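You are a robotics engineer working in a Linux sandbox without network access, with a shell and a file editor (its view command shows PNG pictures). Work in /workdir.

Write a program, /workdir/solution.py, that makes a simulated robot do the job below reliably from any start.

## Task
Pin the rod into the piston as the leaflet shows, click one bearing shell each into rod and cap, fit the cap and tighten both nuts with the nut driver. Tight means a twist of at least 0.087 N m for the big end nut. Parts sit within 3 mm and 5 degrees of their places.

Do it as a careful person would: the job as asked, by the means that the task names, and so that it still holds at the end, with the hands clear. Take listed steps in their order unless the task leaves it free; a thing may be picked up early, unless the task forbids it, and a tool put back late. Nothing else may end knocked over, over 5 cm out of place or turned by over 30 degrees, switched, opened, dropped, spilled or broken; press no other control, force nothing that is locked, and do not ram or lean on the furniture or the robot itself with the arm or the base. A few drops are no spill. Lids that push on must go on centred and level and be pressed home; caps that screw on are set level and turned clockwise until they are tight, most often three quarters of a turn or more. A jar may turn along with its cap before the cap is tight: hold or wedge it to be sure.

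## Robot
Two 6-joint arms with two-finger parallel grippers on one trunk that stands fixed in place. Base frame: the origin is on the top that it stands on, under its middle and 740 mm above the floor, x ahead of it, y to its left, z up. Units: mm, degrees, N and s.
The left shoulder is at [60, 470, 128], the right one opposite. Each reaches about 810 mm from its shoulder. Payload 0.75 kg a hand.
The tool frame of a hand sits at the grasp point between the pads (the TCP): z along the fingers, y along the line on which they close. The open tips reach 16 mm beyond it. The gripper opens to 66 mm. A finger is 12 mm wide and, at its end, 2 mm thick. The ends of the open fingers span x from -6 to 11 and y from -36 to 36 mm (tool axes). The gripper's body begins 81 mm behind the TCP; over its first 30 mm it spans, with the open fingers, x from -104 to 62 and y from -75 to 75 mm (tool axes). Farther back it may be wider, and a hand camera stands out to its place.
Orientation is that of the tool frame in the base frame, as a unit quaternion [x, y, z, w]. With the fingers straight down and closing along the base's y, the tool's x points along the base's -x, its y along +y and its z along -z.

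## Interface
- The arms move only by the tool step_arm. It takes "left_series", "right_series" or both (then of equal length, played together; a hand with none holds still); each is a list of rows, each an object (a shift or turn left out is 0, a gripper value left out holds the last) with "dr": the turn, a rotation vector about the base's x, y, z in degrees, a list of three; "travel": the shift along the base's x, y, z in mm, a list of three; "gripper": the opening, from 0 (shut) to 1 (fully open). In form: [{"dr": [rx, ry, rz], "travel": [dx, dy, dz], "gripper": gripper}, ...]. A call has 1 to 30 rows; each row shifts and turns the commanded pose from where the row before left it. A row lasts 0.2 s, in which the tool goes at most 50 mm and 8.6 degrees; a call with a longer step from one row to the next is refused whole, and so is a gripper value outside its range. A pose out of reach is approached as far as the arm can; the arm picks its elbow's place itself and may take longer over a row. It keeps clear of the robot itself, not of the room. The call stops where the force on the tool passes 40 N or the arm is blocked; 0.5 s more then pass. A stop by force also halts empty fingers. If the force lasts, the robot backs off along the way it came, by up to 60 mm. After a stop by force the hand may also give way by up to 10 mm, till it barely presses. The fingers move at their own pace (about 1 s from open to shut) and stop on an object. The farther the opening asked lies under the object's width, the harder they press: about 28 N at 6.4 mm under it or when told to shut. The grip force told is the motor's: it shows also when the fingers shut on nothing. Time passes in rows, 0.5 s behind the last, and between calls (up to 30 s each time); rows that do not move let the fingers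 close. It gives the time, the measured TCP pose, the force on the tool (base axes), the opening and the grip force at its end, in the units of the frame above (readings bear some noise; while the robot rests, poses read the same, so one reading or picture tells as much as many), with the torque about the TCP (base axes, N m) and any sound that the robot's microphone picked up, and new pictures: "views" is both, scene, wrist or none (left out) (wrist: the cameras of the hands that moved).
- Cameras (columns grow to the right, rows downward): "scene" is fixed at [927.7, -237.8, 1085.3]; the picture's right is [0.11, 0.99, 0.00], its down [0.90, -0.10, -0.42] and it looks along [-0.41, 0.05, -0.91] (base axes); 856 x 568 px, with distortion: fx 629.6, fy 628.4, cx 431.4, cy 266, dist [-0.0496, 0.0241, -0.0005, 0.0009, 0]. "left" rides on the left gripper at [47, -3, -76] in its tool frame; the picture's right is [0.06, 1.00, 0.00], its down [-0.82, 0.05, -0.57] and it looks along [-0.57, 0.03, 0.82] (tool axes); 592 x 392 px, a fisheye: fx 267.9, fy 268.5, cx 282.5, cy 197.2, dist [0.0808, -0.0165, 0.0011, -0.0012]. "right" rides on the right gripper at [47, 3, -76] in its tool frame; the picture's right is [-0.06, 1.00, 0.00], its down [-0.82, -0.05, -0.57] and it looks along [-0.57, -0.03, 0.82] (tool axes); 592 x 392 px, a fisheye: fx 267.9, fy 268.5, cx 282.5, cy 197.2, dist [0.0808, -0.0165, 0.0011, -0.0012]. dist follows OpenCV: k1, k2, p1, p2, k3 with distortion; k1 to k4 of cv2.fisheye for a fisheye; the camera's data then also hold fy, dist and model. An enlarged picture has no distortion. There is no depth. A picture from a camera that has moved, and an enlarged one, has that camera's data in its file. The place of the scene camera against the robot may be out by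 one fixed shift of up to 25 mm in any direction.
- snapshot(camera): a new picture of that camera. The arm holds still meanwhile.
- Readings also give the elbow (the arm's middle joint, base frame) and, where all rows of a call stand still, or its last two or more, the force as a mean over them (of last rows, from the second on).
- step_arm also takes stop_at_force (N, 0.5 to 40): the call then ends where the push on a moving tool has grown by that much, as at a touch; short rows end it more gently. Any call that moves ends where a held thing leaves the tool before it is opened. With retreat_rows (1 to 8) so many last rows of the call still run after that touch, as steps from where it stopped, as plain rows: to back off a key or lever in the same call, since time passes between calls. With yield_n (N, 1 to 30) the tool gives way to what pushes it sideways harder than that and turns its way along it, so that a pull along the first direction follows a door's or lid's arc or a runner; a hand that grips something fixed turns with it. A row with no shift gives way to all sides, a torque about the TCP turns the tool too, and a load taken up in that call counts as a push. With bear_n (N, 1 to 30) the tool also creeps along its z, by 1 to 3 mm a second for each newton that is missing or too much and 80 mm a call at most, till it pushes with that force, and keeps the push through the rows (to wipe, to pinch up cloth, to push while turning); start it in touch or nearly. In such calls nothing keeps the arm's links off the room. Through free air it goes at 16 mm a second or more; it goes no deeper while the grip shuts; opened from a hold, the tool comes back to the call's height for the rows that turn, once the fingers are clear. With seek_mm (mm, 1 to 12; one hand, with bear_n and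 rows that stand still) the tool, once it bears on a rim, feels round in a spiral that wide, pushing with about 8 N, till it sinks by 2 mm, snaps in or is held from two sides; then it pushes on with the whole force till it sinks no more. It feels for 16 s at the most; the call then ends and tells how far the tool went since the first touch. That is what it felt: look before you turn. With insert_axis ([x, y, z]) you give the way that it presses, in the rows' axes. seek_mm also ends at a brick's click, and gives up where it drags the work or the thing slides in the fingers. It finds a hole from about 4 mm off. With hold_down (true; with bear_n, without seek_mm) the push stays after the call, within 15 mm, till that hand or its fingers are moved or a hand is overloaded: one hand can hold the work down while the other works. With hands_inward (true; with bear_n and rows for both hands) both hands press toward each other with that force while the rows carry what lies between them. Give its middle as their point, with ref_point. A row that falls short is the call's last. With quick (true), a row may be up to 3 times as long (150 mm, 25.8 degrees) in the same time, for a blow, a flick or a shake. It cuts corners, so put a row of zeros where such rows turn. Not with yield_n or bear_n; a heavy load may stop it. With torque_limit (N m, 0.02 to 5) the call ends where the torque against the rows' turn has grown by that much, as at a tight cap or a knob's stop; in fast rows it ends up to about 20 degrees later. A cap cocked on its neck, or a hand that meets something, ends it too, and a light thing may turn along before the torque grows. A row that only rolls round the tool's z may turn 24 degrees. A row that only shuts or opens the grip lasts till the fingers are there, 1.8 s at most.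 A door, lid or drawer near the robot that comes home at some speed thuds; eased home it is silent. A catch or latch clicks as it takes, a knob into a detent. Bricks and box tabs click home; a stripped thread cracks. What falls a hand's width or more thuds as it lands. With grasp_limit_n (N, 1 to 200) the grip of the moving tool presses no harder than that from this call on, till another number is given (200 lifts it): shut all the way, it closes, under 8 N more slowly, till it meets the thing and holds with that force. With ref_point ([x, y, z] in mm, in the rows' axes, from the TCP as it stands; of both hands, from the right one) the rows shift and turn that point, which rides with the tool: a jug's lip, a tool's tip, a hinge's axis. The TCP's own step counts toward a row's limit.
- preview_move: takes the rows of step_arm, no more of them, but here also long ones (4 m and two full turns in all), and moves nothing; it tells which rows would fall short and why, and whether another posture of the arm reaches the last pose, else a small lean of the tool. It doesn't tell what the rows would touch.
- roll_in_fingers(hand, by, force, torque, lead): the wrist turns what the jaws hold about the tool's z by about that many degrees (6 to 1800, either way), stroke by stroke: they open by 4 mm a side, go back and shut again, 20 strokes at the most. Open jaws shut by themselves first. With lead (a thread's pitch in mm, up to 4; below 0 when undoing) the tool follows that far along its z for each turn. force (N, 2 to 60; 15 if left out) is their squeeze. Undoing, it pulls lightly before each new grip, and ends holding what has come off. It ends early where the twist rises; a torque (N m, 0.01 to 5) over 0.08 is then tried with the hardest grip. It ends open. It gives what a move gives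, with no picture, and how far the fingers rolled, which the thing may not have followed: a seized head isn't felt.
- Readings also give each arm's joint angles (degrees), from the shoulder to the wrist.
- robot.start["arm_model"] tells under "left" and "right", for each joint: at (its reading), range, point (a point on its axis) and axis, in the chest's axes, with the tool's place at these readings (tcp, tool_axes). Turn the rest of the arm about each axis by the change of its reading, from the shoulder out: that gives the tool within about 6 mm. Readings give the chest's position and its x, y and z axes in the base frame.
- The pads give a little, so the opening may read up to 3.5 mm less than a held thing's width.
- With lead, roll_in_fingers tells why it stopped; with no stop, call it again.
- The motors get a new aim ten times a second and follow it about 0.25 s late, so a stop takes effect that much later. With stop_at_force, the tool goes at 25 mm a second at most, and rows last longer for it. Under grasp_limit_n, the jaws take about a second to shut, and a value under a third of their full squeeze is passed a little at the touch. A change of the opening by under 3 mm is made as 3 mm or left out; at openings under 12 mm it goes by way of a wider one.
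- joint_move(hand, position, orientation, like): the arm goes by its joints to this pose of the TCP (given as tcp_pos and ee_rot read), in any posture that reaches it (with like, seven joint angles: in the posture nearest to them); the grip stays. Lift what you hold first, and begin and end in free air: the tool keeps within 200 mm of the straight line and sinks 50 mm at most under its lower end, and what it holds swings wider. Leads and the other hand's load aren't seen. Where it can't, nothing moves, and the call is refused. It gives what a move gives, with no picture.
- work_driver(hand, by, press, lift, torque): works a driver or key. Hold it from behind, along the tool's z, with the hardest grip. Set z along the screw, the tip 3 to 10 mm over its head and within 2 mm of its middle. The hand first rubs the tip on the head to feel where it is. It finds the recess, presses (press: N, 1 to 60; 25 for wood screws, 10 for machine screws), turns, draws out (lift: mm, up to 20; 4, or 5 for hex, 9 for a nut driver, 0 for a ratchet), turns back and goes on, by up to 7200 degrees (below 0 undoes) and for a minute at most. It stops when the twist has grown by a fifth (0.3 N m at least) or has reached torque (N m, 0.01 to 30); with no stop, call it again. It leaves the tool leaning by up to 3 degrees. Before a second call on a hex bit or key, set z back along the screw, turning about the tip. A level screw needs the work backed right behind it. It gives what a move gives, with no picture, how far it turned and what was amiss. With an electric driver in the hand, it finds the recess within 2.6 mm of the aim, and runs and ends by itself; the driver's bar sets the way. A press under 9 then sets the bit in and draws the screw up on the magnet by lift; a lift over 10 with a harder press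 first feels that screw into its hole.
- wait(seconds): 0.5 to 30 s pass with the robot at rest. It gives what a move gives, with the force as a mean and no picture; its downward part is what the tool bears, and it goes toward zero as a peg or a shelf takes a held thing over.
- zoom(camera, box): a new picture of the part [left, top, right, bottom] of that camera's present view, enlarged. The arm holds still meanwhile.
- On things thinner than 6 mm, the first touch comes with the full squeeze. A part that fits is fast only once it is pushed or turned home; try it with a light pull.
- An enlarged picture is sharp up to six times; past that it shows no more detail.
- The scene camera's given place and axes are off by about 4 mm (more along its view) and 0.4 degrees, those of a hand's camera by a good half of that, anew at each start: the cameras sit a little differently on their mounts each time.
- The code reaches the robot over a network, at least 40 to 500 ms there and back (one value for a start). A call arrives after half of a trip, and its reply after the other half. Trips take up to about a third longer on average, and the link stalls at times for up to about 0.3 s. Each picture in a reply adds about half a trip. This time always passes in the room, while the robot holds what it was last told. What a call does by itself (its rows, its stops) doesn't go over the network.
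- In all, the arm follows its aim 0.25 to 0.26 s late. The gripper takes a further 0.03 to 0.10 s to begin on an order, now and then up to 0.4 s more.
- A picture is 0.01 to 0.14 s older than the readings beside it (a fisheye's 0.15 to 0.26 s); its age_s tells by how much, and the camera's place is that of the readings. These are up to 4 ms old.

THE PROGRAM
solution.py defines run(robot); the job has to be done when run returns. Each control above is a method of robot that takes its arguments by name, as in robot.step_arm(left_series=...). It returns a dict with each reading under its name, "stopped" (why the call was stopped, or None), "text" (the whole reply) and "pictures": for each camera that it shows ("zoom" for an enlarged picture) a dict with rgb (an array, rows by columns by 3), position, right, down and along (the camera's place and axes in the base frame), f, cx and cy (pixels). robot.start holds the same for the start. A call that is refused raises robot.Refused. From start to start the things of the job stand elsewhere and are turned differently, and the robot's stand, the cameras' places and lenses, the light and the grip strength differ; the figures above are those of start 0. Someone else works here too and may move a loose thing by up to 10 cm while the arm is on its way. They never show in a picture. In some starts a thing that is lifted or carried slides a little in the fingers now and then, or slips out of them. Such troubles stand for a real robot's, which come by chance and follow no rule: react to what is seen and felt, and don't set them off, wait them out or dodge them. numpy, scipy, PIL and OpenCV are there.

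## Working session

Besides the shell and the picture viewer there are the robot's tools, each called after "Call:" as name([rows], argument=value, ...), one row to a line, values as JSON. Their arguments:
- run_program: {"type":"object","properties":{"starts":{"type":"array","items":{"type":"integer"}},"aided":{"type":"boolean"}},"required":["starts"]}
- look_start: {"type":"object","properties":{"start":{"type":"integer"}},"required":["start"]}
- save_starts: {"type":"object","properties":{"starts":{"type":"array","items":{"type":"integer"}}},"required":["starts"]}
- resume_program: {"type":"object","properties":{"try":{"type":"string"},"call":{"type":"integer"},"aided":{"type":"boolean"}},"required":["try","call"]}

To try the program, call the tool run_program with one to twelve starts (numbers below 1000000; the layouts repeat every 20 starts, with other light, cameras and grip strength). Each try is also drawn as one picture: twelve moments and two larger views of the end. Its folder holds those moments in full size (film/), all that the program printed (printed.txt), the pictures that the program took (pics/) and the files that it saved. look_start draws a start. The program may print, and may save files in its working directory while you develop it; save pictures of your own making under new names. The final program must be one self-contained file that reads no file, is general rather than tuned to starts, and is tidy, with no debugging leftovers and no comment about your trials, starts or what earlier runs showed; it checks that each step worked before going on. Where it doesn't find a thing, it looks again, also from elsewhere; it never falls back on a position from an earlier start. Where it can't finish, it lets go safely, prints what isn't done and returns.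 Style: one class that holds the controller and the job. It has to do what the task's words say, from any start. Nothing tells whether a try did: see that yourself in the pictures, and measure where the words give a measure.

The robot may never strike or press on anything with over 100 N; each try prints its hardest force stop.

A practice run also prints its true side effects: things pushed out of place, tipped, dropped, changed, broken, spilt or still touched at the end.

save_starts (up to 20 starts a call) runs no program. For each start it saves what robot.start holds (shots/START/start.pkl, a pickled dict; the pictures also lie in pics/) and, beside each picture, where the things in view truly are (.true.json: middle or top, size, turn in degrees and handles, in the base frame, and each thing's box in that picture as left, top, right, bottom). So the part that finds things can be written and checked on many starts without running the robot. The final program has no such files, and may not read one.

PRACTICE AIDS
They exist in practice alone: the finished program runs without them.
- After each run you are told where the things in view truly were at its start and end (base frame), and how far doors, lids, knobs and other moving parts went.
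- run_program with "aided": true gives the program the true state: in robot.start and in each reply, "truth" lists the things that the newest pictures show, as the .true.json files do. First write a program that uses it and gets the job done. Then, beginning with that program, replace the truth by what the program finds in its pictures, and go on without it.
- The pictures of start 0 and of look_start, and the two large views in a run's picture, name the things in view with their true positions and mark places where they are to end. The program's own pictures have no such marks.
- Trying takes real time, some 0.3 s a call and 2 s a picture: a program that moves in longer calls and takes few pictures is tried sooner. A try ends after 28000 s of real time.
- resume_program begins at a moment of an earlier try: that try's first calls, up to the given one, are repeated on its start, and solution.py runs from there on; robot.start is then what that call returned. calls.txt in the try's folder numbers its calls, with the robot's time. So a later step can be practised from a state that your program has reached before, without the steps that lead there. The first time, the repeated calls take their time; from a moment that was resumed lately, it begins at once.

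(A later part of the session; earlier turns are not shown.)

```bash
cd /workdir/runs/070_start80; cat printed.txt; ls pics | wc -l; sed -n '1,3p' calls.txt | cut -c1-200; grep -n -i "snap\|click\|thud" calls.txt | head; awk 'NR>=330 && NR<=470' calls.txt | cut -c1-110 | awk '{printf "%s | ", $0; if (NR%2==0) print ""}' | cut -c1-220 | head -80
```

```text
Trouble: the shell 1 is not where it should be.
The rod is pinned into the piston, both shells and the cap are in, and both nuts are tight.
462
1 0.2 s snapshot
2 5.3 s step_arm
3 9.9 s step_arm
1:1 0.2 s snapshot
6:6 14.3 s snapshot
9:9 18.1 s snapshot
12:12 21.2 s snapshot
15:15 24.2 s snapshot
19:19 32.8 s snapshot
22:22 35.9 s snapshot
25:25 39.5 s snapshot
28:28 43.9 s snapshot
30:30 48.1 s snapshot
330 447.5 s joint_move | 331 448.4 s joint_move | 
332 449.8 s step_arm | 333 450.9 s joint_move | 
334 452.1 s wait | 335 452.4 s zoom | 
336 452.7 s zoom | 337 460.2 s step_arm | 
338 461.5 s wait | 339 461.7 s zoom | 
340 462.9 s joint_move | 341 463.8 s joint_move | 
342 464.8 s joint_move | 343 465.8 s joint_move | 
344 466.8 s joint_move | 345 467.8 s joint_move | 
346 468.8 s joint_move | 347 469.9 s joint_move | 
348 471.1 s wait | 349 471.3 s zoom | 
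350 471.9 s zoom | 351 480.6 s step_arm | 
352 486.2 s step_arm | 353 487.4 s wait | 
354 487.6 s snapshot | 355 489.0 s wait | 
356 489.3 s zoom | 357 490.8 s joint_move | 
358 492.1 s wait | 359 492.4 s zoom | 
360 493.7 s joint_move | 361 494.7 s joint_move | 
362 495.6 s joint_move | 363 496.6 s joint_move | 
364 497.6 s joint_move | 365 498.6 s joint_move | 
366 499.6 s joint_move | 367 500.6 s joint_move | 
368 501.6 s joint_move | 369 502.6 s joint_move | 
370 503.6 s joint_move | 371 504.5 s joint_move | 
372 505.6 s step_arm | 373 506.6 s joint_move | 
374 507.6 s joint_move | 375 508.6 s joint_move | 
376 509.8 s wait | 377 510.0 s zoom | 
378 514.5 s step_arm | 379 515.4 s joint_move | 
380 521.4 s step_arm | 381 522.6 s wait | 
382 522.8 s zoom | 383 524.0 s joint_move | 
384 525.2 s wait | 385 525.4 s zoom | 
386 526.5 s joint_move | 387 527.5 s joint_move | 
388 528.5 s joint_move | 389 529.5 s joint_move | 
390 530.6 s step_arm | 391 531.6 s joint_move | 
392 532.7 s step_arm | 393 533.7 s joint_move | 
394 539.4 s step_arm | 395 540.6 s wait | 
396 540.9 s zoom | 397 544.7 s step_arm | 
398 545.9 s wait | 399 546.1 s zoom | 
400 546.4 s zoom | 401 547.7 s joint_move | 
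402 548.7 s joint_move | 403 549.9 s wait | 
404 550.1 s zoom | 405 551.2 s joint_move | 
406 552.2 s joint_move | 407 553.1 s joint_move | 
408 554.1 s joint_move | 409 555.0 s joint_move | 
410 556.0 s joint_move | 411 556.9 s joint_move | 
412 558.0 s step_arm | 413 559.1 s joint_move | 
414 560.3 s wait | 415 560.5 s zoom | 
416 560.8 s zoom | 417 561.9 s snapshot | 
418 562.4 s zoom | 419 564.5 s joint_move | 
420 565.4 s joint_move | 421 570.4 s step_arm | 
422 570.7 s snapshot | 423 571.1 s zoom | 
424 571.5 s snapshot | 425 577.1 s step_arm | 
426 578.4 s wait | 427 578.5 s snapshot | 
428 578.9 s zoom | 429 579.2 s zoom | 
430 583.4 s step_arm | 431 584.6 s wait | 
432 584.9 s snapshot | 433 586.3 s wait | 
434 586.5 s zoom | 435 587.7 s joint_move | 
436 588.9 s wait | 437 589.2 s zoom | 
438 590.3 s joint_move | 439 591.3 s joint_move | 
440 592.2 s joint_move | 441 593.2 s joint_move | 
442 594.7 s step_arm | 443 595.6 s joint_move | 
444 596.6 s joint_move | 445 597.6 s joint_move | 
446 598.8 s wait | 447 599.0 s zoom | 
448 600.4 s step_arm | 449 601.8 s wait | 
450 602.0 s zoom | 451 602.4 s zoom | 
452 603.7 s snapshot | 453 604.1 s zoom | 
454 606.2 s joint_move | 455 607.2 s joint_move | 
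456 608.4 s wait | 457 608.6 s zoom | 
458 609.4 s snapshot | 459 609.8 s zoom | 
460 611.6 s wait | 461 611.8 s zoom | 
462 612.1 s zoom | 463 613.3 s joint_move | 
464 614.2 s joint_move | 465 615.2 s joint_move | 
466 616.4 s step_arm | 467 617.4 s joint_move | 
468 618.6 s wait | 469 618.8 s zoom | 
470 619.1 s zoom | 
```

View /workdir/runs/070_start80/film.png

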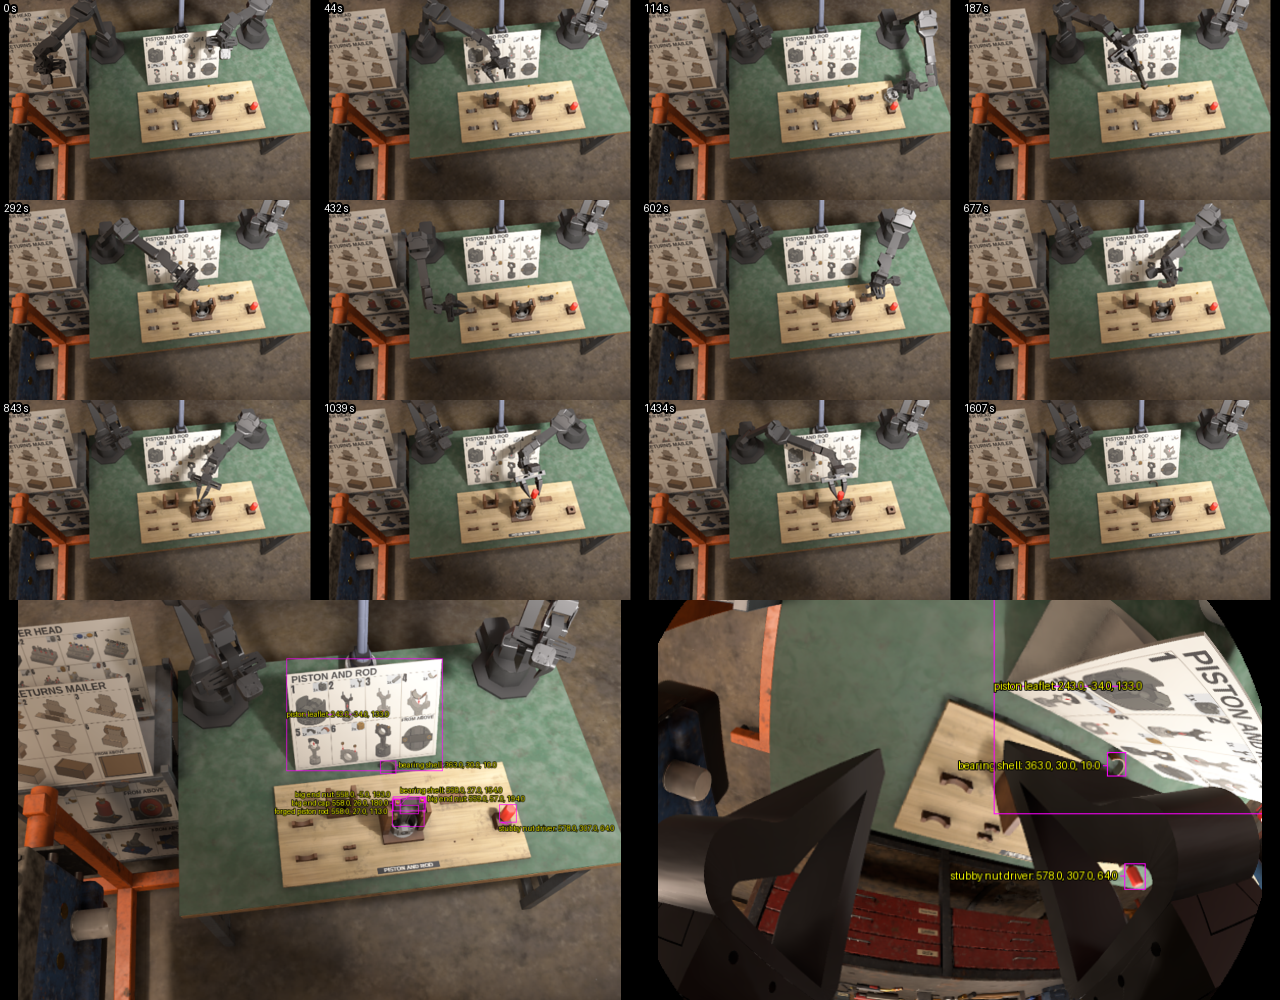

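```bash
cd /workdir; mkdir -p old; cp -r src old/src_070; cp solution.py old/solution_070.py; ls src; wc -l src/* solution.py; cat src/g_leaflet.py
```

```text
a_geometry.py
b_models.py
c_fit.py
d_arm.py
e_job.py
f_steps.py
g_leaflet.py
   294 src/a_geometry.py
   216 src/b_models.py
   254 src/c_fit.py
   224 src/d_arm.py
   858 src/e_job.py
   496 src/f_steps.py
   480 src/g_leaflet.py
  2822 solution.py
  5644 total

    # ------------------------------------------------------------ the steps of the leaflet

    def turn_piston(self):
        """Turns the piston round in its fixture, so that the open end of its bore faces the robot."""
        seat, way = HALVES[1], [20 * Z, 56 * Z - 54 * X]
        if self.sits("piston", seat, 2.5, 4):
            return
        side, _ = self.fetch("piston", way, [seat], way)
        self.travel(side, self.tool_for("piston", pose(way[1]) @ seat))
        self.look([side], ["piston"])
        self.glide(side, self.tool_for("piston", pose(24 * Z) @ seat))
        for _ in range(5):
            self.look([side, "scene"], ["piston"])
            self.bring("piston", pose(16.5 * Z) @ seat, -Z, [(0, 20, 15), (0, -20, 15)], 0.5)
            if all(self.advance("piston", pose(height * Z) @ seat, -Z) < 2.5 for height in (11, 5, -1)):
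                break
            self.advance("piston", pose(22 * Z) @ seat, Z)
            self.loosened("piston")
        else:
            raise Unfinished("the piston does not go into its fixture")
        self.let_go("piston", spread((0.6, 0.6, 0.4), (0.4, 0.4, 2)), seat)
        self.expect("piston", self.look([side, "scene"], ["piston"]))
        self.check(self.sits("piston", seat, 2.5, 4), "the piston does not sit in its fixture")

    def rod_seat(self):
        """Where the rod belongs: its small end at the piston's bore and its big end between the fixture's posts."""
        bore = apply(self.where("piston"), PIN_HEIGHT * Z)
        up = unit((PIN_HEIGHT + ROD_LENGTH) * Z - bore)
        across = unit(np.cross(up, 2 * X - self.where("piston")[:3, 0]))
        return frame(bore + ROD_LENGTH * up, np.cross(across, up), across, up)

    def rod_offset(self):
        """How far the rod's small end lies from the middle of the piston's bore, in the piston's axes."""
        return apply(inv(self.where("piston")) @ self.where("rod"), -ROD_LENGTH * Z) - PIN_HEIGHT * Z

    def set_rod(self):
        """Stands the rod in the piston, its small end between the bosses."""
        small_end = [(0, 8, -133), (0, -8, -133)]
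        if self.sits("rod", self.rod_seat() @ HALVES, 3, 3) and norm(self.rod_offset()[1:]) < 1.8:
            return
        side, k = self.fetch("rod", [42 * Z], self.rod_seat() @ HALVES, [42 * Z])

        def above(height):
            return pose(height * Z) @ self.rod_seat() @ HALVES[k]

        self.travel(side, self.tool_for("rod", above(44)))
        for _ in range(5):
            self.look([side, "scene"], ["rod", "piston"])
            self.bring("rod", above(35), -Z, small_end)
            if all(self.advance("rod", above(height), -Z) < 2.5 for height in (27, 19, 12, 5)):
                break
            self.advance("rod", above(40), Z)
            self.loosened("rod")
        else:
            raise Unfinished("the rod does not go into the piston")
        for attempt in range(5):
            self.look([side], ["rod", "piston"])
            self.bring("rod", above(2), -Z, small_end, 0.4)
            self.advance("rod", above(-1.5), -Z)
            self.bear(side)
            self.look([side], ["rod", "piston"])
            if abs(self.rod_offset()[1]) < 0.6 or attempt == 4:
                break
            self.advance("rod", above(5), Z)
        self.let_go("rod", spread(0.5, 0.4))
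        self.expect("rod", self.look([side, "scene"], ["rod", "piston"]))
        self.check(norm(self.rod_offset()[1:]) < 1.8, "the rod's small end is off the piston's bore")

    def insert_pin(self):
        """Slides the pin through the near boss and the rod."""
        rolls, before = pose(PIN_HEIGHT * Z) @ spin(0, range(0, 360, 5)), [-46 * X, 10 * Z - 52 * X]
        self.locate("pin")
        shift = self.offset("pin", self.where("piston") @ rolls[0])[0]
        if not self.holder("pin") and norm(shift[1:]) < 2.5 and shift[0] < 48:
            return self.put("pin", pose(shift[0] * X) @ rolls[0], spread((2, 0.1, 0.1), 0.1), "piston")
        side, k = self.fetch("pin", [25 * Z], self.where("piston") @ pose(15 * X) @ rolls, before)

        def out_by(distance):
            return self.where("piston") @ pose(distance * X) @ rolls[k]

        self.travel(side, self.tool_for("pin", pose(before[1]) @ out_by(15)))
        for _ in range(6):
            self.look([side, "scene"], ["pin", "piston", "rod"])
            self.move(side, self.tool_for("pin", out_by(62)))
            self.look([side], ["pin", "piston"])
            self.bring("pin", out_by(58.5), X, [-28 * X])
            if self.feed("pin", [out_by(d) for d in (56, 53.5, 50)], X, (0, 1, 3)):
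                if self.feed("pin", [out_by(d) for d in (45, 41, 37, 33, 27, 21, 15)], X, (0, 2, 4, 6, 8)):
                    break
            self.glide(side, self.tool_for("pin", out_by(64)), 6)
            self.loosened("pin")
            self.jolt(0.5, 0.1)
        else:
            raise Unfinished("the pin does not go into its bore")
        out = self.offset("pin", out_by(0))[0, 0]
        self.let_go("pin", spread((3, 0.1, 0.1), 0.1), pose(out * X) @ rolls[k], "piston")

    def push_pin(self):
        """Pushes the pin home with the shut fingertips."""
        tips = pokes((27, 0, PIN_HEIGHT - 1), -X, range(34, 56, 4), range(160, 201, 10))
        side, T = self.handier({side: self.grip_costs(side, "piston", tips, [self.where("piston")], [-24 * X])[0]
                                for side in SIDES}, tips.poses)
        self.travel(side, self.where("piston") @ pose((self.things["pin"].pose[0, 3] + 10) * X) @ T, gap=0)
        for attempt in range(5):
            seen = self.look([side], ["pin", "piston"])
            out = self.things["pin"].pose[0, 3]
            if attempt and seen and out < 1.4:
                return
            self.settle(side, self.where("piston") @ pose((max(out, 0) + 2) * X) @ T, X, 0.8)
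            out = self.shove(side, self.where("piston") @ T, X, 3, 11)
            self.bear(side)
            self.move(side, self.where("piston") @ pose((out + 13) * X) @ T)
            self.put("pin", pose((out + 0.7, 0, PIN_HEIGHT)), spread((2, 0.1, 0.1), 0.1), "piston")
            self.unsettle("piston", spread((0.5, 0.5, 0.05), (0.1, 0.1, 1)))
            self.jolt(0.5, 0.1)
        raise Unfinished("the pin does not go home")

    def rattle_rod(self, kept):
        """Notes that the pinned rod, and the cap on it, may have shifted in their play; kept is what is still known."""
        self.rattle("rod", pose(SPLIT_FACE * Z), spread((0.9, 0.9, 0.15), (0.4, 0.4, 0.8)), kept)
        if self.things["cap"].parent == "rod":
            self.rattle("cap", pose(0.2 * Z) @ spin(0, 180), spread((0.25, 0.25, 0.3), (0.4, 0.2, 0.3)), kept)

    def fit_shell(self, name, host):
        """Clicks a bearing shell into the rod or the cap."""
        if host == "rod":
            self.rattle_rod(0.3)

        def lies_in(shift, turn):
            return self.sits(name, self.where(host) @ HALVES, shift, turn)

        if not lies_in(2.5, 7):
            self.lay_shell(name, host)
            self.check(lies_in(2.5, 7), f"the {name} lies askew in the {host}")
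        self.attach(name, host)
        self.press_shell(name, host)
        self.check(lies_in(2.5, 5) if self.clicked else lies_in(0.5, 2), f"the {name} does not click into the {host}")
        self.rattle(name, np.eye(4), spread(0.15, 0.3), 0.3)
        self.clicked = False

    def lay_shell(self, name, host):
        side, k = self.fetch(name, [25 * Z], self.where(host) @ pose(9 * Z) @ HALVES, [33 * Z])

        def above(height):
            return self.where(host) @ pose(height * Z) @ HALVES[k]

        self.travel(side, self.tool_for(name, above(42)))
        self.look([side, "scene"], [name, host])
        self.glide(side, self.tool_for(name, above(22)))
        self.expect(name, self.look([side], [name, host]) or self.look([side, "scene"], [name]))
        self.bring(name, above(14), -Z, [(0, 20, -10), (0, -20, -10)])
        self.advance(name, above(9), -Z)
        self.clicked = False
        self.let_go(name, spread((1, 0.2, 0.5), (4, 1, 1)), pose(0.6 * Z) @ HALVES[k], host)
        self.expect(name, self.look([side, "scene"], [name, host]))

    def press_shell(self, name, host):
        """Presses a shell down into its bore, harder and harder, till it clicks or the fingertips slide."""
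        side, T = self.point_at(host, (0, 0, -SHELL_BORE), range(15, 61, 5))
        self.look([side], [host])
        goal, lead = pose(-1 * Z) @ self.where(host) @ T, 0 * Z
        self.settle(side, pose(4 * Z) @ goal, -Z, 0.8)
        for force in (0, 8, 14, 19, 24, 29):
            if self.move(side, pose(lead) @ goal, -force * Z)["stopped"] or self.clicked:
                break
            drift = self.miss(side, goal, PAD) * [1, 1, 0]
            if norm(drift) > 4.2:
                self.arms[side].snags.append(self.posture(side, goal))
                break
            lead = lead - 0.7 * drift * (norm(drift) > 2.4)
        self.bear(side)
        self.move(side, pose(20 * Z) @ self.where(host) @ T)
        self.rattle(name, np.eye(4), spread((0.8, 0.3, 0.5), (1.5, 0.7, 0.7)), 0)
        self.unsettle(host, spread((0.5, 0.5, 0.1), 0.3))
        self.jolt(0.5, 0.1)
        self.expect(name, self.look([side, "scene"], [name, host]))

    def fit_cap(self):
        """Turns the cap over and lowers it over the studs."""
        seats, holes = spin(0, 180) @ HALVES, [(0, STUD_Y, 0), (0, -STUD_Y, 0)]
        if self.sits("cap", self.where("rod") @ seats, 2, 2):
            return self.attach("cap", "rod")
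        side, k = self.fetch("cap", [38 * Z], self.where("rod") @ pose(5 * Z) @ seats, [35 * Z])

        def above(height):
            return self.where("rod") @ pose(height * Z) @ seats[k]

        def height():
            return apply(inv(self.where("rod")) @ self.where("cap"), holes)[:, 2].max()

        self.travel(side, self.tool_for("cap", above(STUD_TOP + 18)))
        for _ in range(6):
            self.rattle_rod(0.7)
            self.look([side, "scene"], ["cap", "rod"])
            self.move(side, self.tool_for("cap", above(STUD_TOP + 8)))
            self.look([side], ["cap", "rod"])
            self.bring("cap", above(STUD_TOP + 2), -Z, holes, 0.45)
            self.advance("cap", above(STUD_TOP - 5), -Z)
            self.loosened("cap")
            if self.look([side, "scene"], ["cap", "rod"]) and height() < STUD_TOP - 2.5:
                break
            self.advance("cap", above(STUD_TOP + 8), Z)
            self.loosened("cap")
        else:
            raise Unfinished("the cap does not go over the studs")
        self.feed("cap", [above(height) for height in (20, 14, 8, 1)], -Z, (0, 2, 4))
        self.let_go("cap", spread((0.3, 0.3, 2), (1, 0.5, 0.5)), seats[k], "rod")
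        self.expect("cap", self.look([side, "scene"], ["cap", "rod"]))
        self.check(height() < 2.5, "the cap does not sit on the rod")

    def stud(self, end, height=0):
        """The frame on the rod's stud towards y (end 1) or away from it (-1), so far above the split face."""
        T = self.where("rod")
        return T @ spin(2, 180 * (T[0, 0] < 0)) @ pose((0, end * STUD_Y, height))

    def height(self, name):
        """How far above the rod's split face a thing is."""
        return self.offset(name, self.where("rod"))[0, 2]

    def on_stud(self, name, end, height, doubt):
        """Notes that a thing stands upright on a stud, turned as it is."""
        yaw = flattened(inv(self.stud(end)) @ self.where(name))[:3, :3]
        self.put(name, inv(self.where("rod")) @ self.stud(end, height) @ frame(0 * Z, *yaw.T), doubt, "rod")

    def look_at_stud(self, cameras, end, names, kept=0.7, turned=()):
        """Looks at the named things on or over a stud."""
        self.rattle_rod(kept)
        box = box_points(np.array([(-20, 20, -22, 22, -5, 125 if "driver" in names else 46)]), 999)
        box = apply(self.stud(end) @ pose(-8 * end * Y), box)
        return self.look(cameras, [*names, "cap"], box, ("board", "rod"), turned)

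    def left_on_stud(self, name, end):
        """Looks whether a nut that has left the fingers sits on the stud."""
        last, side = self.where(name), self.look_over(self.stud(end, STUD_TOP)[:3, 3], 70)
        self.on_stud(name, end, STUD_TOP - 1, spread((0.2, 0.2, 0.6), 0.5))
        seen = self.look_at_stud([side, "scene"] if side else ["scene"], end, [name], 0, [name])
        if not seen:
            self.put(name, last, spread(1, 1))
        return seen

    def start_nut(self, name, end):
        """Sets a nut on a stud and gives it its first part of a turn with the fingers."""
        if not self.holder(name):
            if name in self.things and self.height(name) > 0 and self.left_on_stud(name, end):
                return self.lost.discard(name)
            self.lost.add(name)
        side, _ = self.fetch(name, [20 * Z], self.stud(end, STUD_TOP) @ spin(2, range(0, 60, 10)), [15 * Z])
        _, T, angle = self.widest_arc([side], self.stud(end, STUD_TOP), [inv(self.things[name].pose)], 18, ["rod"])
        yaw = flattened(T @ self.things[name].pose)[:3, :3]

        def above(height):
            return self.stud(end, STUD_TOP + height) @ frame(0 * Z, *yaw.T) @ spin(2, -0.15 * angle)

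        self.travel(side, self.tool_for(name, above(14)))
        self.expect(name, self.look_at_stud([side], end, [name]) or self.look_at_stud([side, "scene"], end, [name]))
        for _ in range(6):
            self.move(side, self.tool_for(name, above(6)))
            self.expect(name, self.look_at_stud([side, "scene"], end, [name]))
            self.bring(name, above(2.5), -Z, [(0, 0, 0)], 0.45)
            self.advance(name, above(-2), -Z)
            self.loosened(name)
            seen = self.look_at_stud([side, "scene"], end, [name])
            shift = self.offset(name, above(0))[0]
            if seen and shift[2] < -0.3 and norm(shift[:2]) < 1.5:
                break
        else:
            raise Unfinished(f"the {name} does not take to its stud")
        T = inv(self.stud(end)) @ self.tool_for(name, above(-1.5))
        self.play(side, self.commands(side, self.orbit(side, self.stud(end), T, 0.8 * angle, 4.5)))
        self.on_stud(name, end, STUD_TOP - 1.2, spread((0.1, 0.1, 0.4), 0.2))
        self.draw_back(side)
        self.expect(name, self.look_at_stud([side, "scene"], end, [name], 0.3, [name]))

    def fetch_driver(self, places):
        """Takes the driver out of its holder or off a nut."""
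        self.locate("driver")
        on_nut = self.where("driver")[2, 3] > SPLIT_FACE
        return self.fetch("driver", [(18 if on_nut else 38) * Z], places, [15 * Z])

    def square_driver(self):
        """Notes that the held driver lies square between the pads, if their gap shows that they have its flats."""
        driver = self.things["driver"]
        on_flats = self.arms[driver.parent].gap < 28.3
        if on_flats:
            across = inv(driver.pose)[:3, 1]
            driver.pose = driver.pose @ spin(2, (np.degrees(np.arctan2(-across[0], across[1])) + 30) % 60 - 30)
        return on_flats

    def seat_driver(self, name, end):
        """Stands the driver on a nut; where it misses, it feels farther and nearer, which the hand sees worst."""
        sockets = spin(2, 30) @ SIXTHS

        def above(height):
            return self.level_shift(side, ahead) @ self.where(name) @ pose((NUT_HEIGHT + height) * Z) @ sockets[k]

        def lines_up(names, kept):
            turned = [other for other in names if other != "driver" or not self.square_driver()]
            self.look_at_stud([side, "scene"], end, names, kept, turned)
            self.square_driver()
            return abs(self.offset("driver", above(0))[1, 2]) < 12

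        def sinks(depth):
            self.advance("driver", above(-depth), -Z)
            self.loosened("driver")
            seen = self.look_at_stud([side, "scene"], end, ["driver"])
            return seen and self.offset("driver", above(-depth))[0, 2] < 2.6

        for ahead in (0, 0, 1, -1, 0, 1.8, -1.8, 0):
            side, k = self.fetch_driver(self.where(name) @ sockets)
            self.square_driver()
            if not self.near("driver", above(5), 12, 12):
                self.travel(side, self.tool_for("driver", above(13)))
                if not lines_up(["driver"], 0.3):
                    continue
            self.move(side, self.tool_for("driver", above(5)))
            self.unsettle(name, spread((0.05, 0.05, 0.2), 0))
            if lines_up([name, "driver"], 0.7):
                self.bring("driver", above(1.8), -Z, [(0, 0, 0)], 0.35)
                if sinks(4.5) and sinks(SOCKET_DEPTH + 1):
                    break
            self.move(side, pose((10 - self.offset("driver", above(0))[0, 2]) * Z) @ self.things[side].pose)
        else:
            raise Unfinished(f"the driver does not go onto the {name}")
        mouth = self.height(name) + NUT_HEIGHT - SOCKET_DEPTH
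        self.on_stud("driver", end, mouth, spread((0.15, 0.15, 0.4), (0.3, 0.3, 3)))
        self.draw_back(side)

    def tighten(self, name, end):
        """Turns the driver on a nut, stroke by stroke, till the nut sits and the handle slips in the fingers.

        The squeeze of the fingers sets the twist at which it slips.
        """
        if "driver" in self.lost or self.holder("driver") or norm(self.offset("driver", self.stud(end))[0, :2]) > 5:
            self.seat_driver(name, end)
        tools = hand_poses((0, 0, 57), range(50, 71, 5), 0, 0, 9)
        side, T, arc = self.widest_arc(SIDES, self.stud(end, CAP_BOSS + 4), tools, 44, ["driver"])
        self.park(OTHER[side])

        def centre():
            return self.stud(end, self.height("driver"))

        def turn(angle, count):
            """Makes so many strokes; returns by how much the driver stayed behind them, up to a sixth of a turn."""
            for _ in range(count):
                self.expect("driver", self.stroke(side, centre(), T, angle, TWIST_GRIP, 44) > 24)
                self.things["driver"].pose = self.things["driver"].pose @ screwed(angle)
            expected = self.where("driver")
            self.on_stud("driver", end, self.height("driver"), spread((0.15, 0.15, 0.15 + 0.05 * count), 0.3))
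            self.jolt(0.6, 0.1)
            self.expect("driver", self.look_at_stud([side, "scene"], end, ["driver"], 0.5, ["driver"]))
            in_socket = self.things["driver"].pose @ pose((SOCKET_DEPTH - NUT_HEIGHT) * Z, 30 * Z)
            self.put(name, in_socket, spread(0.3, 0.2), "rod")
            return (self.offset("driver", expected)[1, 2] + 10) % 60 - 10

        self.travel(side, backed(centre() @ T, 35), gap=44)
        self.arms[side].grip = self.handling["driver"].finals[0]
        turn(0, 0)
        self.glide(side, centre() @ T)
        stalls = 0
        for _ in range(30):
            left = (self.height("driver") + SOCKET_DEPTH - NUT_HEIGHT - CAP_BOSS) / PITCH * 360
            if left > arc + 90 and not stalls:
                stalls = int(turn(arc, int(np.clip((left - 90) / arc, 1, 4))) > 20)
            else:
                stalls = stalls + 1 if turn(min(arc, 40), 1) > min(arc, 40) / 2 else 0
            if stalls == 2:
                break
        self.draw_back(side)
        self.check(stalls == 2 and left < 500, f"the {name} does not get tight")

    def stow_driver(self):
        """Puts the driver back into its holder; where it misses the hole, it feels for it on all sides."""
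        seats = pose(HOMES["driver"]) @ spin(2, range(0, 360, 15))
        if self.sits("driver", seats, 3, 12):
            return
        side, k = self.fetch_driver(pose(5 * Z) @ seats)

        def above(height):
            return self.level_shift(side, *feeler) @ pose(height * Z) @ seats[k]

        self.travel(side, self.tool_for("driver", pose((HOLDER_DEPTH + 14) * Z) @ seats[k]))
        for feeler in ((0, 0), (0, 0), (1.1, 0), (-1.1, 0), (0, 1.1), (0, -1.1), (0, 0)):
            self.look([side, "scene"], ["driver"], turned=() if self.square_driver() else ["driver"])
            k = np.argmax(seats[:, :3, 0] @ self.where("driver")[:3, 0])
            self.move(side, self.tool_for("driver", above(HOLDER_DEPTH + 6)))
            self.look([side], ["driver"])
            self.bring("driver", above(HOLDER_DEPTH + 2), -Z, [(0, 0, 0)])
            if all(self.advance("driver", above(height), -Z) < 2.6 for height in (25, 17, 9, 1)):
                break
            self.glide(side, self.tool_for("driver", above(HOLDER_DEPTH + 8)))
            self.loosened("driver")
        else:
            raise Unfinished("the driver does not go into its holder")
        self.let_go("driver", HOME_DOUBTS["driver"], seats[k])
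        self.expect("driver", self.look([side, "scene"], ["driver"]))

    # ------------------------------------------------------------ the whole job

    def prepare(self):
        """Finds the board, the leaflet and the nuts, and learns how the arms and their cameras are off."""
        view = self.view("scene")
        self.find_board(view)
        self.find_leaflet(view)
        self.spot_nuts(view)
        for side in SIDES:
            self.find_mount(side, self.robot.start["pictures"][side])
            self.park(side)
        for side in SIDES:
            self.calibrate(side)
        self.backdrop = Record(picture=self.view("scene").picture, parts=[self.corners(name) for name in HOMES])

    def steps(self):
        """What has to be done, in the leaflet's order."""
        yield "finding the parts", self.prepare
        yield "turning the piston's open side to the robot", self.turn_piston
        yield "setting the rod into the piston", self.set_rod
        yield "putting the pin in", self.insert_pin
        yield "pushing the pin home", self.push_pin
        yield "clicking a shell into the rod", functools.partial(self.fit_shell, "shell 2", "rod")
        yield "clicking a shell into the cap", functools.partial(self.fit_shell, "shell 1", "cap")
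        yield "fitting the cap", self.fit_cap
        nuts = sorted(NUTS, key=lambda name: -self.where(name)[1, 3] if name in self.things else 0)
        for step, text in ((self.start_nut, "starting"), (self.tighten, "tightening")):
            for name, end in zip(nuts, (1, -1)):
                yield f"{text} the {name}", functools.partial(step, name, end)
        yield "putting the driver back", self.stow_driver

    def recover(self):
        """Frees the hands after a mishap, and sees whether the board or the leaflet has moved."""
        for side, arm in self.arms.items():
            self.command(side, self.holding(side, arm.posture).clip(*(JOINT_ENDS + [0.1, -0.1]).T))
            if arm.grip and not self.load(side):
                self.draw_back(side)
        for name in filter(None, map(self.load, SIDES)):
            self.pull_free(name)
        if "leaflet" in self.things:
            for side in SIDES:
                if not self.load(side):
                    self.park(side)
            self.follow_board()
            self.find_leaflet(self.view("scene"))

    def withdraw(self):
        """Puts down what the hands still hold, and takes them clear."""
        for side in SIDES:
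            if self.load(side):
                self.lay_aside(self.load(side))
            self.park(side)

    def attempt(self, step, tries):
        """Does a step, and again after a mishap; returns what went wrong in the end, or None."""
        trouble = None
        for _ in range(tries):
            try:
                if trouble:
                    self.recover()
                return step()
            except (Unfinished, self.robot.Refused, LookupError, ValueError) as error:
                hopeless = isinstance(error, Missing) and str(error) == trouble
                trouble = str(error) or "a call was refused"
                print(f"Trouble: {trouble}.")
                if hopeless:
                    break
        return trouble

    def run(self):
        steps = self.steps()
        for text, step in steps:
            if self.attempt(step, 8):
                print("Not done:", ", ".join([text] + [text for text, _ in steps]) + ".")
                break
        else:
            print("The rod is pinned into the piston, both shells and the cap are in, and both nuts are tight.")
        if self.attempt(self.withdraw, 4):
            print("The hands could not be taken clear.")


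def run(robot):
    PistonJob(robot).run()
```

```bash
cd /workdir/runs/070_start80; ls; cat printed.txt; sed -n 395,560p calls.txt | cut -c1-220
```

```text
calls.txt
film
film.png
pics
printed.txt
solution.py
Trouble: the shell 1 is not where it should be.
The rod is pinned into the piston, both shells and the cap are in, and both nuts are tight.
395 540.6 s wait
396 540.9 s zoom
397 544.7 s step_arm
398 545.9 s wait
399 546.1 s zoom
400 546.4 s zoom
401 547.7 s joint_move
402 548.7 s joint_move
403 549.9 s wait
404 550.1 s zoom
405 551.2 s joint_move
406 552.2 s joint_move
407 553.1 s joint_move
408 554.1 s joint_move
409 555.0 s joint_move
410 556.0 s joint_move
411 556.9 s joint_move
412 558.0 s step_arm
413 559.1 s joint_move
414 560.3 s wait
415 560.5 s zoom
416 560.8 s zoom
417 561.9 s snapshot
418 562.4 s zoom
419 564.5 s joint_move
420 565.4 s joint_move
421 570.4 s step_arm
422 570.7 s snapshot
423 571.1 s zoom
424 571.5 s snapshot
425 577.1 s step_arm
426 578.4 s wait
427 578.5 s snapshot
428 578.9 s zoom
429 579.2 s zoom
430 583.4 s step_arm
431 584.6 s wait
432 584.9 s snapshot
433 586.3 s wait
434 586.5 s zoom
435 587.7 s joint_move
436 588.9 s wait
437 589.2 s zoom
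438 590.3 s joint_move
439 591.3 s joint_move
440 592.2 s joint_move
441 593.2 s joint_move
442 594.7 s step_arm
443 595.6 s joint_move
444 596.6 s joint_move
445 597.6 s joint_move
446 598.8 s wait
447 599.0 s zoom
448 600.4 s step_arm
449 601.8 s wait
450 602.0 s zoom
451 602.4 s zoom
452 603.7 s snapshot
453 604.1 s zoom
454 606.2 s joint_move
455 607.2 s joint_move
456 608.4 s wait
457 608.6 s zoom
458 609.4 s snapshot
459 609.8 s zoom
460 611.6 s wait
461 611.8 s zoom
462 612.1 s zoom
463 613.3 s joint_move
464 614.2 s joint_move
465 615.2 s joint_move
466 616.4 s step_arm
467 617.4 s joint_move
468 618.6 s wait
469 618.8 s zoom
470 619.1 s zoom
471 624.7 s step_arm
472 629.5 s step_arm
473 630.7 s wait
474 630.9 s zoom
475 632.1 s joint_move
476 633.0 s joint_move
477 634.0 s joint_move
478 634.9 s joint_move
479 636.0 s joint_move
480 636.9 s joint_move
481 637.8 s joint_move
482 639.0 s joint_move
483 640.0 s joint_move
484 641.3 s wait
485 641.5 s zoom
486 641.8 s zoom
487 647.5 s step_arm
488 652.2 s step_arm
489 653.5 s wait
490 653.7 s snapshot
491 655.0 s wait
492 655.2 s zoom
493 656.4 s joint_move
494 657.6 s wait
495 657.8 s zoom
496 658.9 s joint_move
497 659.9 s joint_move
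498 660.9 s joint_move
499 662.0 s step_arm
500 663.0 s joint_move
501 664.0 s joint_move
502 664.9 s joint_move
503 665.9 s joint_move
504 667.1 s wait
505 667.3 s zoom
506 672.7 s step_arm
507 677.3 s step_arm
508 678.2 s joint_move
509 682.6 s step_arm
510 686.9 s step_arm
511 688.1 s wait
512 688.3 s zoom
513 689.5 s joint_move
514 690.8 s wait
515 691.0 s zoom
516 692.2 s joint_move
517 693.3 s step_arm
518 694.3 s joint_move
519 695.4 s step_arm
520 696.5 s joint_move
521 703.0 s step_arm
522 704.3 s wait
523 704.5 s zoom
524 708.1 s step_arm
525 709.3 s wait
526 709.6 s zoom
527 709.9 s zoom
528 711.1 s joint_move
529 712.3 s wait
530 712.5 s zoom
531 713.7 s joint_move
532 714.6 s joint_move
533 715.6 s joint_move
534 716.6 s joint_move
535 717.6 s joint_move
536 718.5 s joint_move
537 719.7 s wait
538 720.0 s zoom
539 720.3 s zoom
540 721.5 s joint_move
541 722.4 s joint_move
542 723.3 s joint_move
543 724.3 s joint_move
544 725.2 s joint_move
545 726.4 s step_arm
546 727.5 s joint_move
547 728.7 s wait
548 728.9 s zoom
549 729.2 s zoom
550 736.7 s step_arm
551 741.1 s step_arm
552 742.3 s wait
553 742.5 s snapshot
554 742.9 s zoom
555 749.2 s step_arm
556 750.5 s wait
557 750.7 s snapshot
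558 752.1 s wait
559 752.4 s zoom
560 753.6 s joint_move
```

```bash
cd /workdir/runs/070_start80; ls pics | head -20; cat pics/$(ls pics | grep json | sed -n 100p); python - <<'E'
import re,os
calls=[l.split() for l in open('calls.txt')]
pics=sorted(f for f in os.listdir('pics') if f.endswith(('.png','.jpg')))
print(len(pics))
shots=[c for c in calls if c[3] in('zoom','snapshot')]
print(len(shots))
off=len(pics)-len(shots)
for p,c in zip(pics[off:],shots):
    if 390<=int(c[0])<=620: print(p,c)
E
```

```text
000_left.json
000_left.png
000_right.json
000_right.png
000_scene.json
000_scene.png
001_scene.json
001_scene.png
008_left.json
008_left.png
012_left.json
012_left.png
015_left.json
015_left.png
019_left.json
019_left.png
024_right.json
024_right.png
027_right.json
027_right.png
{"position": [450.5, 26.9, 268.7], "right": [-0.9787, -0.1742, 0.108], "down": [-0.1511, 0.9693, 0.1943], "along": [-0.1386, 0.1739, -0.975], "f": 1174.9, "cx": 283.0, "cy": 863.0, "age_s": 0.203}231
228
282_zoom.png ['396', '540.9', 's', 'zoom']
283_scene.png ['399', '546.1', 's', 'zoom']
284_zoom.png ['400', '546.4', 's', 'zoom']
313_zoom.png ['404', '550.1', 's', 'zoom']
329_zoom.png ['415', '560.5', 's', 'zoom']
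330_scene.png ['416', '560.8', 's', 'zoom']
331_zoom.png ['417', '561.9', 's', 'snapshot']
346_zoom.png ['418', '562.4', 's', 'zoom']
352_right.png ['422', '570.7', 's', 'snapshot']
354_zoom.png ['423', '571.1', 's', 'zoom']
357_zoom.png ['424', '571.5', 's', 'snapshot']
370_zoom.png ['427', '578.5', 's', 'snapshot']
373_zoom.png ['428', '578.9', 's', 'zoom']
374_zoom.png ['429', '579.2', 's', 'zoom']
378_zoom.png ['432', '584.9', 's', 'snapshot']
386_zoom.png ['434', '586.5', 's', 'zoom']
387_zoom.png ['437', '589.2', 's', 'zoom']
391_zoom.png ['447', '599.0', 's', 'zoom']
401_zoom.png ['450', '602.0', 's', 'zoom']
402_zoom.png ['451', '602.4', 's', 'zoom']
407_right.png ['452', '603.7', 's', 'snapshot']
409_zoom.png ['453', '604.1', 's', 'zoom']
412_zoom.png ['457', '608.6', 's', 'zoom']
430_zoom.png ['458', '609.4', 's', 'snapshot']
436_zoom.png ['459', '609.8', 's', 'zoom']
439_zoom.png ['461', '611.8', 's', 'zoom']
450_zoom.png ['462', '612.1', 's', 'zoom']
454_zoom.png ['469', '618.8', 's', 'zoom']
455_zoom.png ['470', '619.1', 's', 'zoom']
459_zoom.png ['474', '630.9', 's', 'zoom']
470_zoom.png ['485', '641.5', 's', 'zoom']
471_zoom.png ['486', '641.8', 's', 'zoom']
472_scene.png ['490', '653.7', 's', 'snapshot']
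473_zoom.png ['492', '655.2', 's', 'zoom']
477_scene.png ['495', '657.8', 's', 'zoom']
478_zoom.png ['505', '667.3', 's', 'zoom']
479_scene.png ['512', '688.3', 's', 'zoom']
482_left.png ['515', '691.0', 's', 'zoom']
483_zoom.png ['523', '704.5', 's', 'zoom']
484_zoom.png ['526', '709.6', 's', 'zoom']
487_left.png ['527', '709.9', 's', 'zoom']
489_zoom.png ['530', '712.5', 's', 'zoom']
492_zoom.png ['538', '720.0', 's', 'zoom']
502_zoom.png ['539', '720.3', 's', 'zoom']
506_zoom.png ['548', '728.9', 's', 'zoom']
507_zoom.png ['549', '729.2', 's', 'zoom']
508_scene.png ['553', '742.5', 's', 'snapshot']
509_zoom.png ['554', '742.9', 's', 'zoom']
513_zoom.png ['557', '750.7', 's', 'snapshot']
514_scene.png ['559', '752.4', 's', 'zoom']
515_zoom.png ['562', '755.0', 's', 'zoom']
517_zoom.png ['572', '764.6', 's', 'zoom']
518_zoom.png ['576', '774.2', 's', 'zoom']
525_zoom.png ['579', '776.8', 's', 'zoom']
526_zoom.png ['580', '777.1', 's', 'zoom']
530_zoom.png ['585', '781.8', 's', 'zoom']
541_zoom.png ['586', '782.2', 's', 'zoom']
543_zoom.png ['592', '791.1', 's', 'zoom']
547_left.png ['593', '791.4', 's', 'zoom']
549_zoom.png ['596', '801.8', 's', 'snapshot']
552_zoom.png ['597', '802.1', 's', 'zoom']
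562_zoom.png ['600', '808.9', 's', 'snapshot']
570_zoom.png ['602', '810.5', 's', 'zoom']
573_zoom.png ['605', '813.1', 's', 'zoom']
581_zoom.png ['615', '822.7', 's', 'zoom']
584_zoom.png ['618', '831.1', 's', 'zoom']
```

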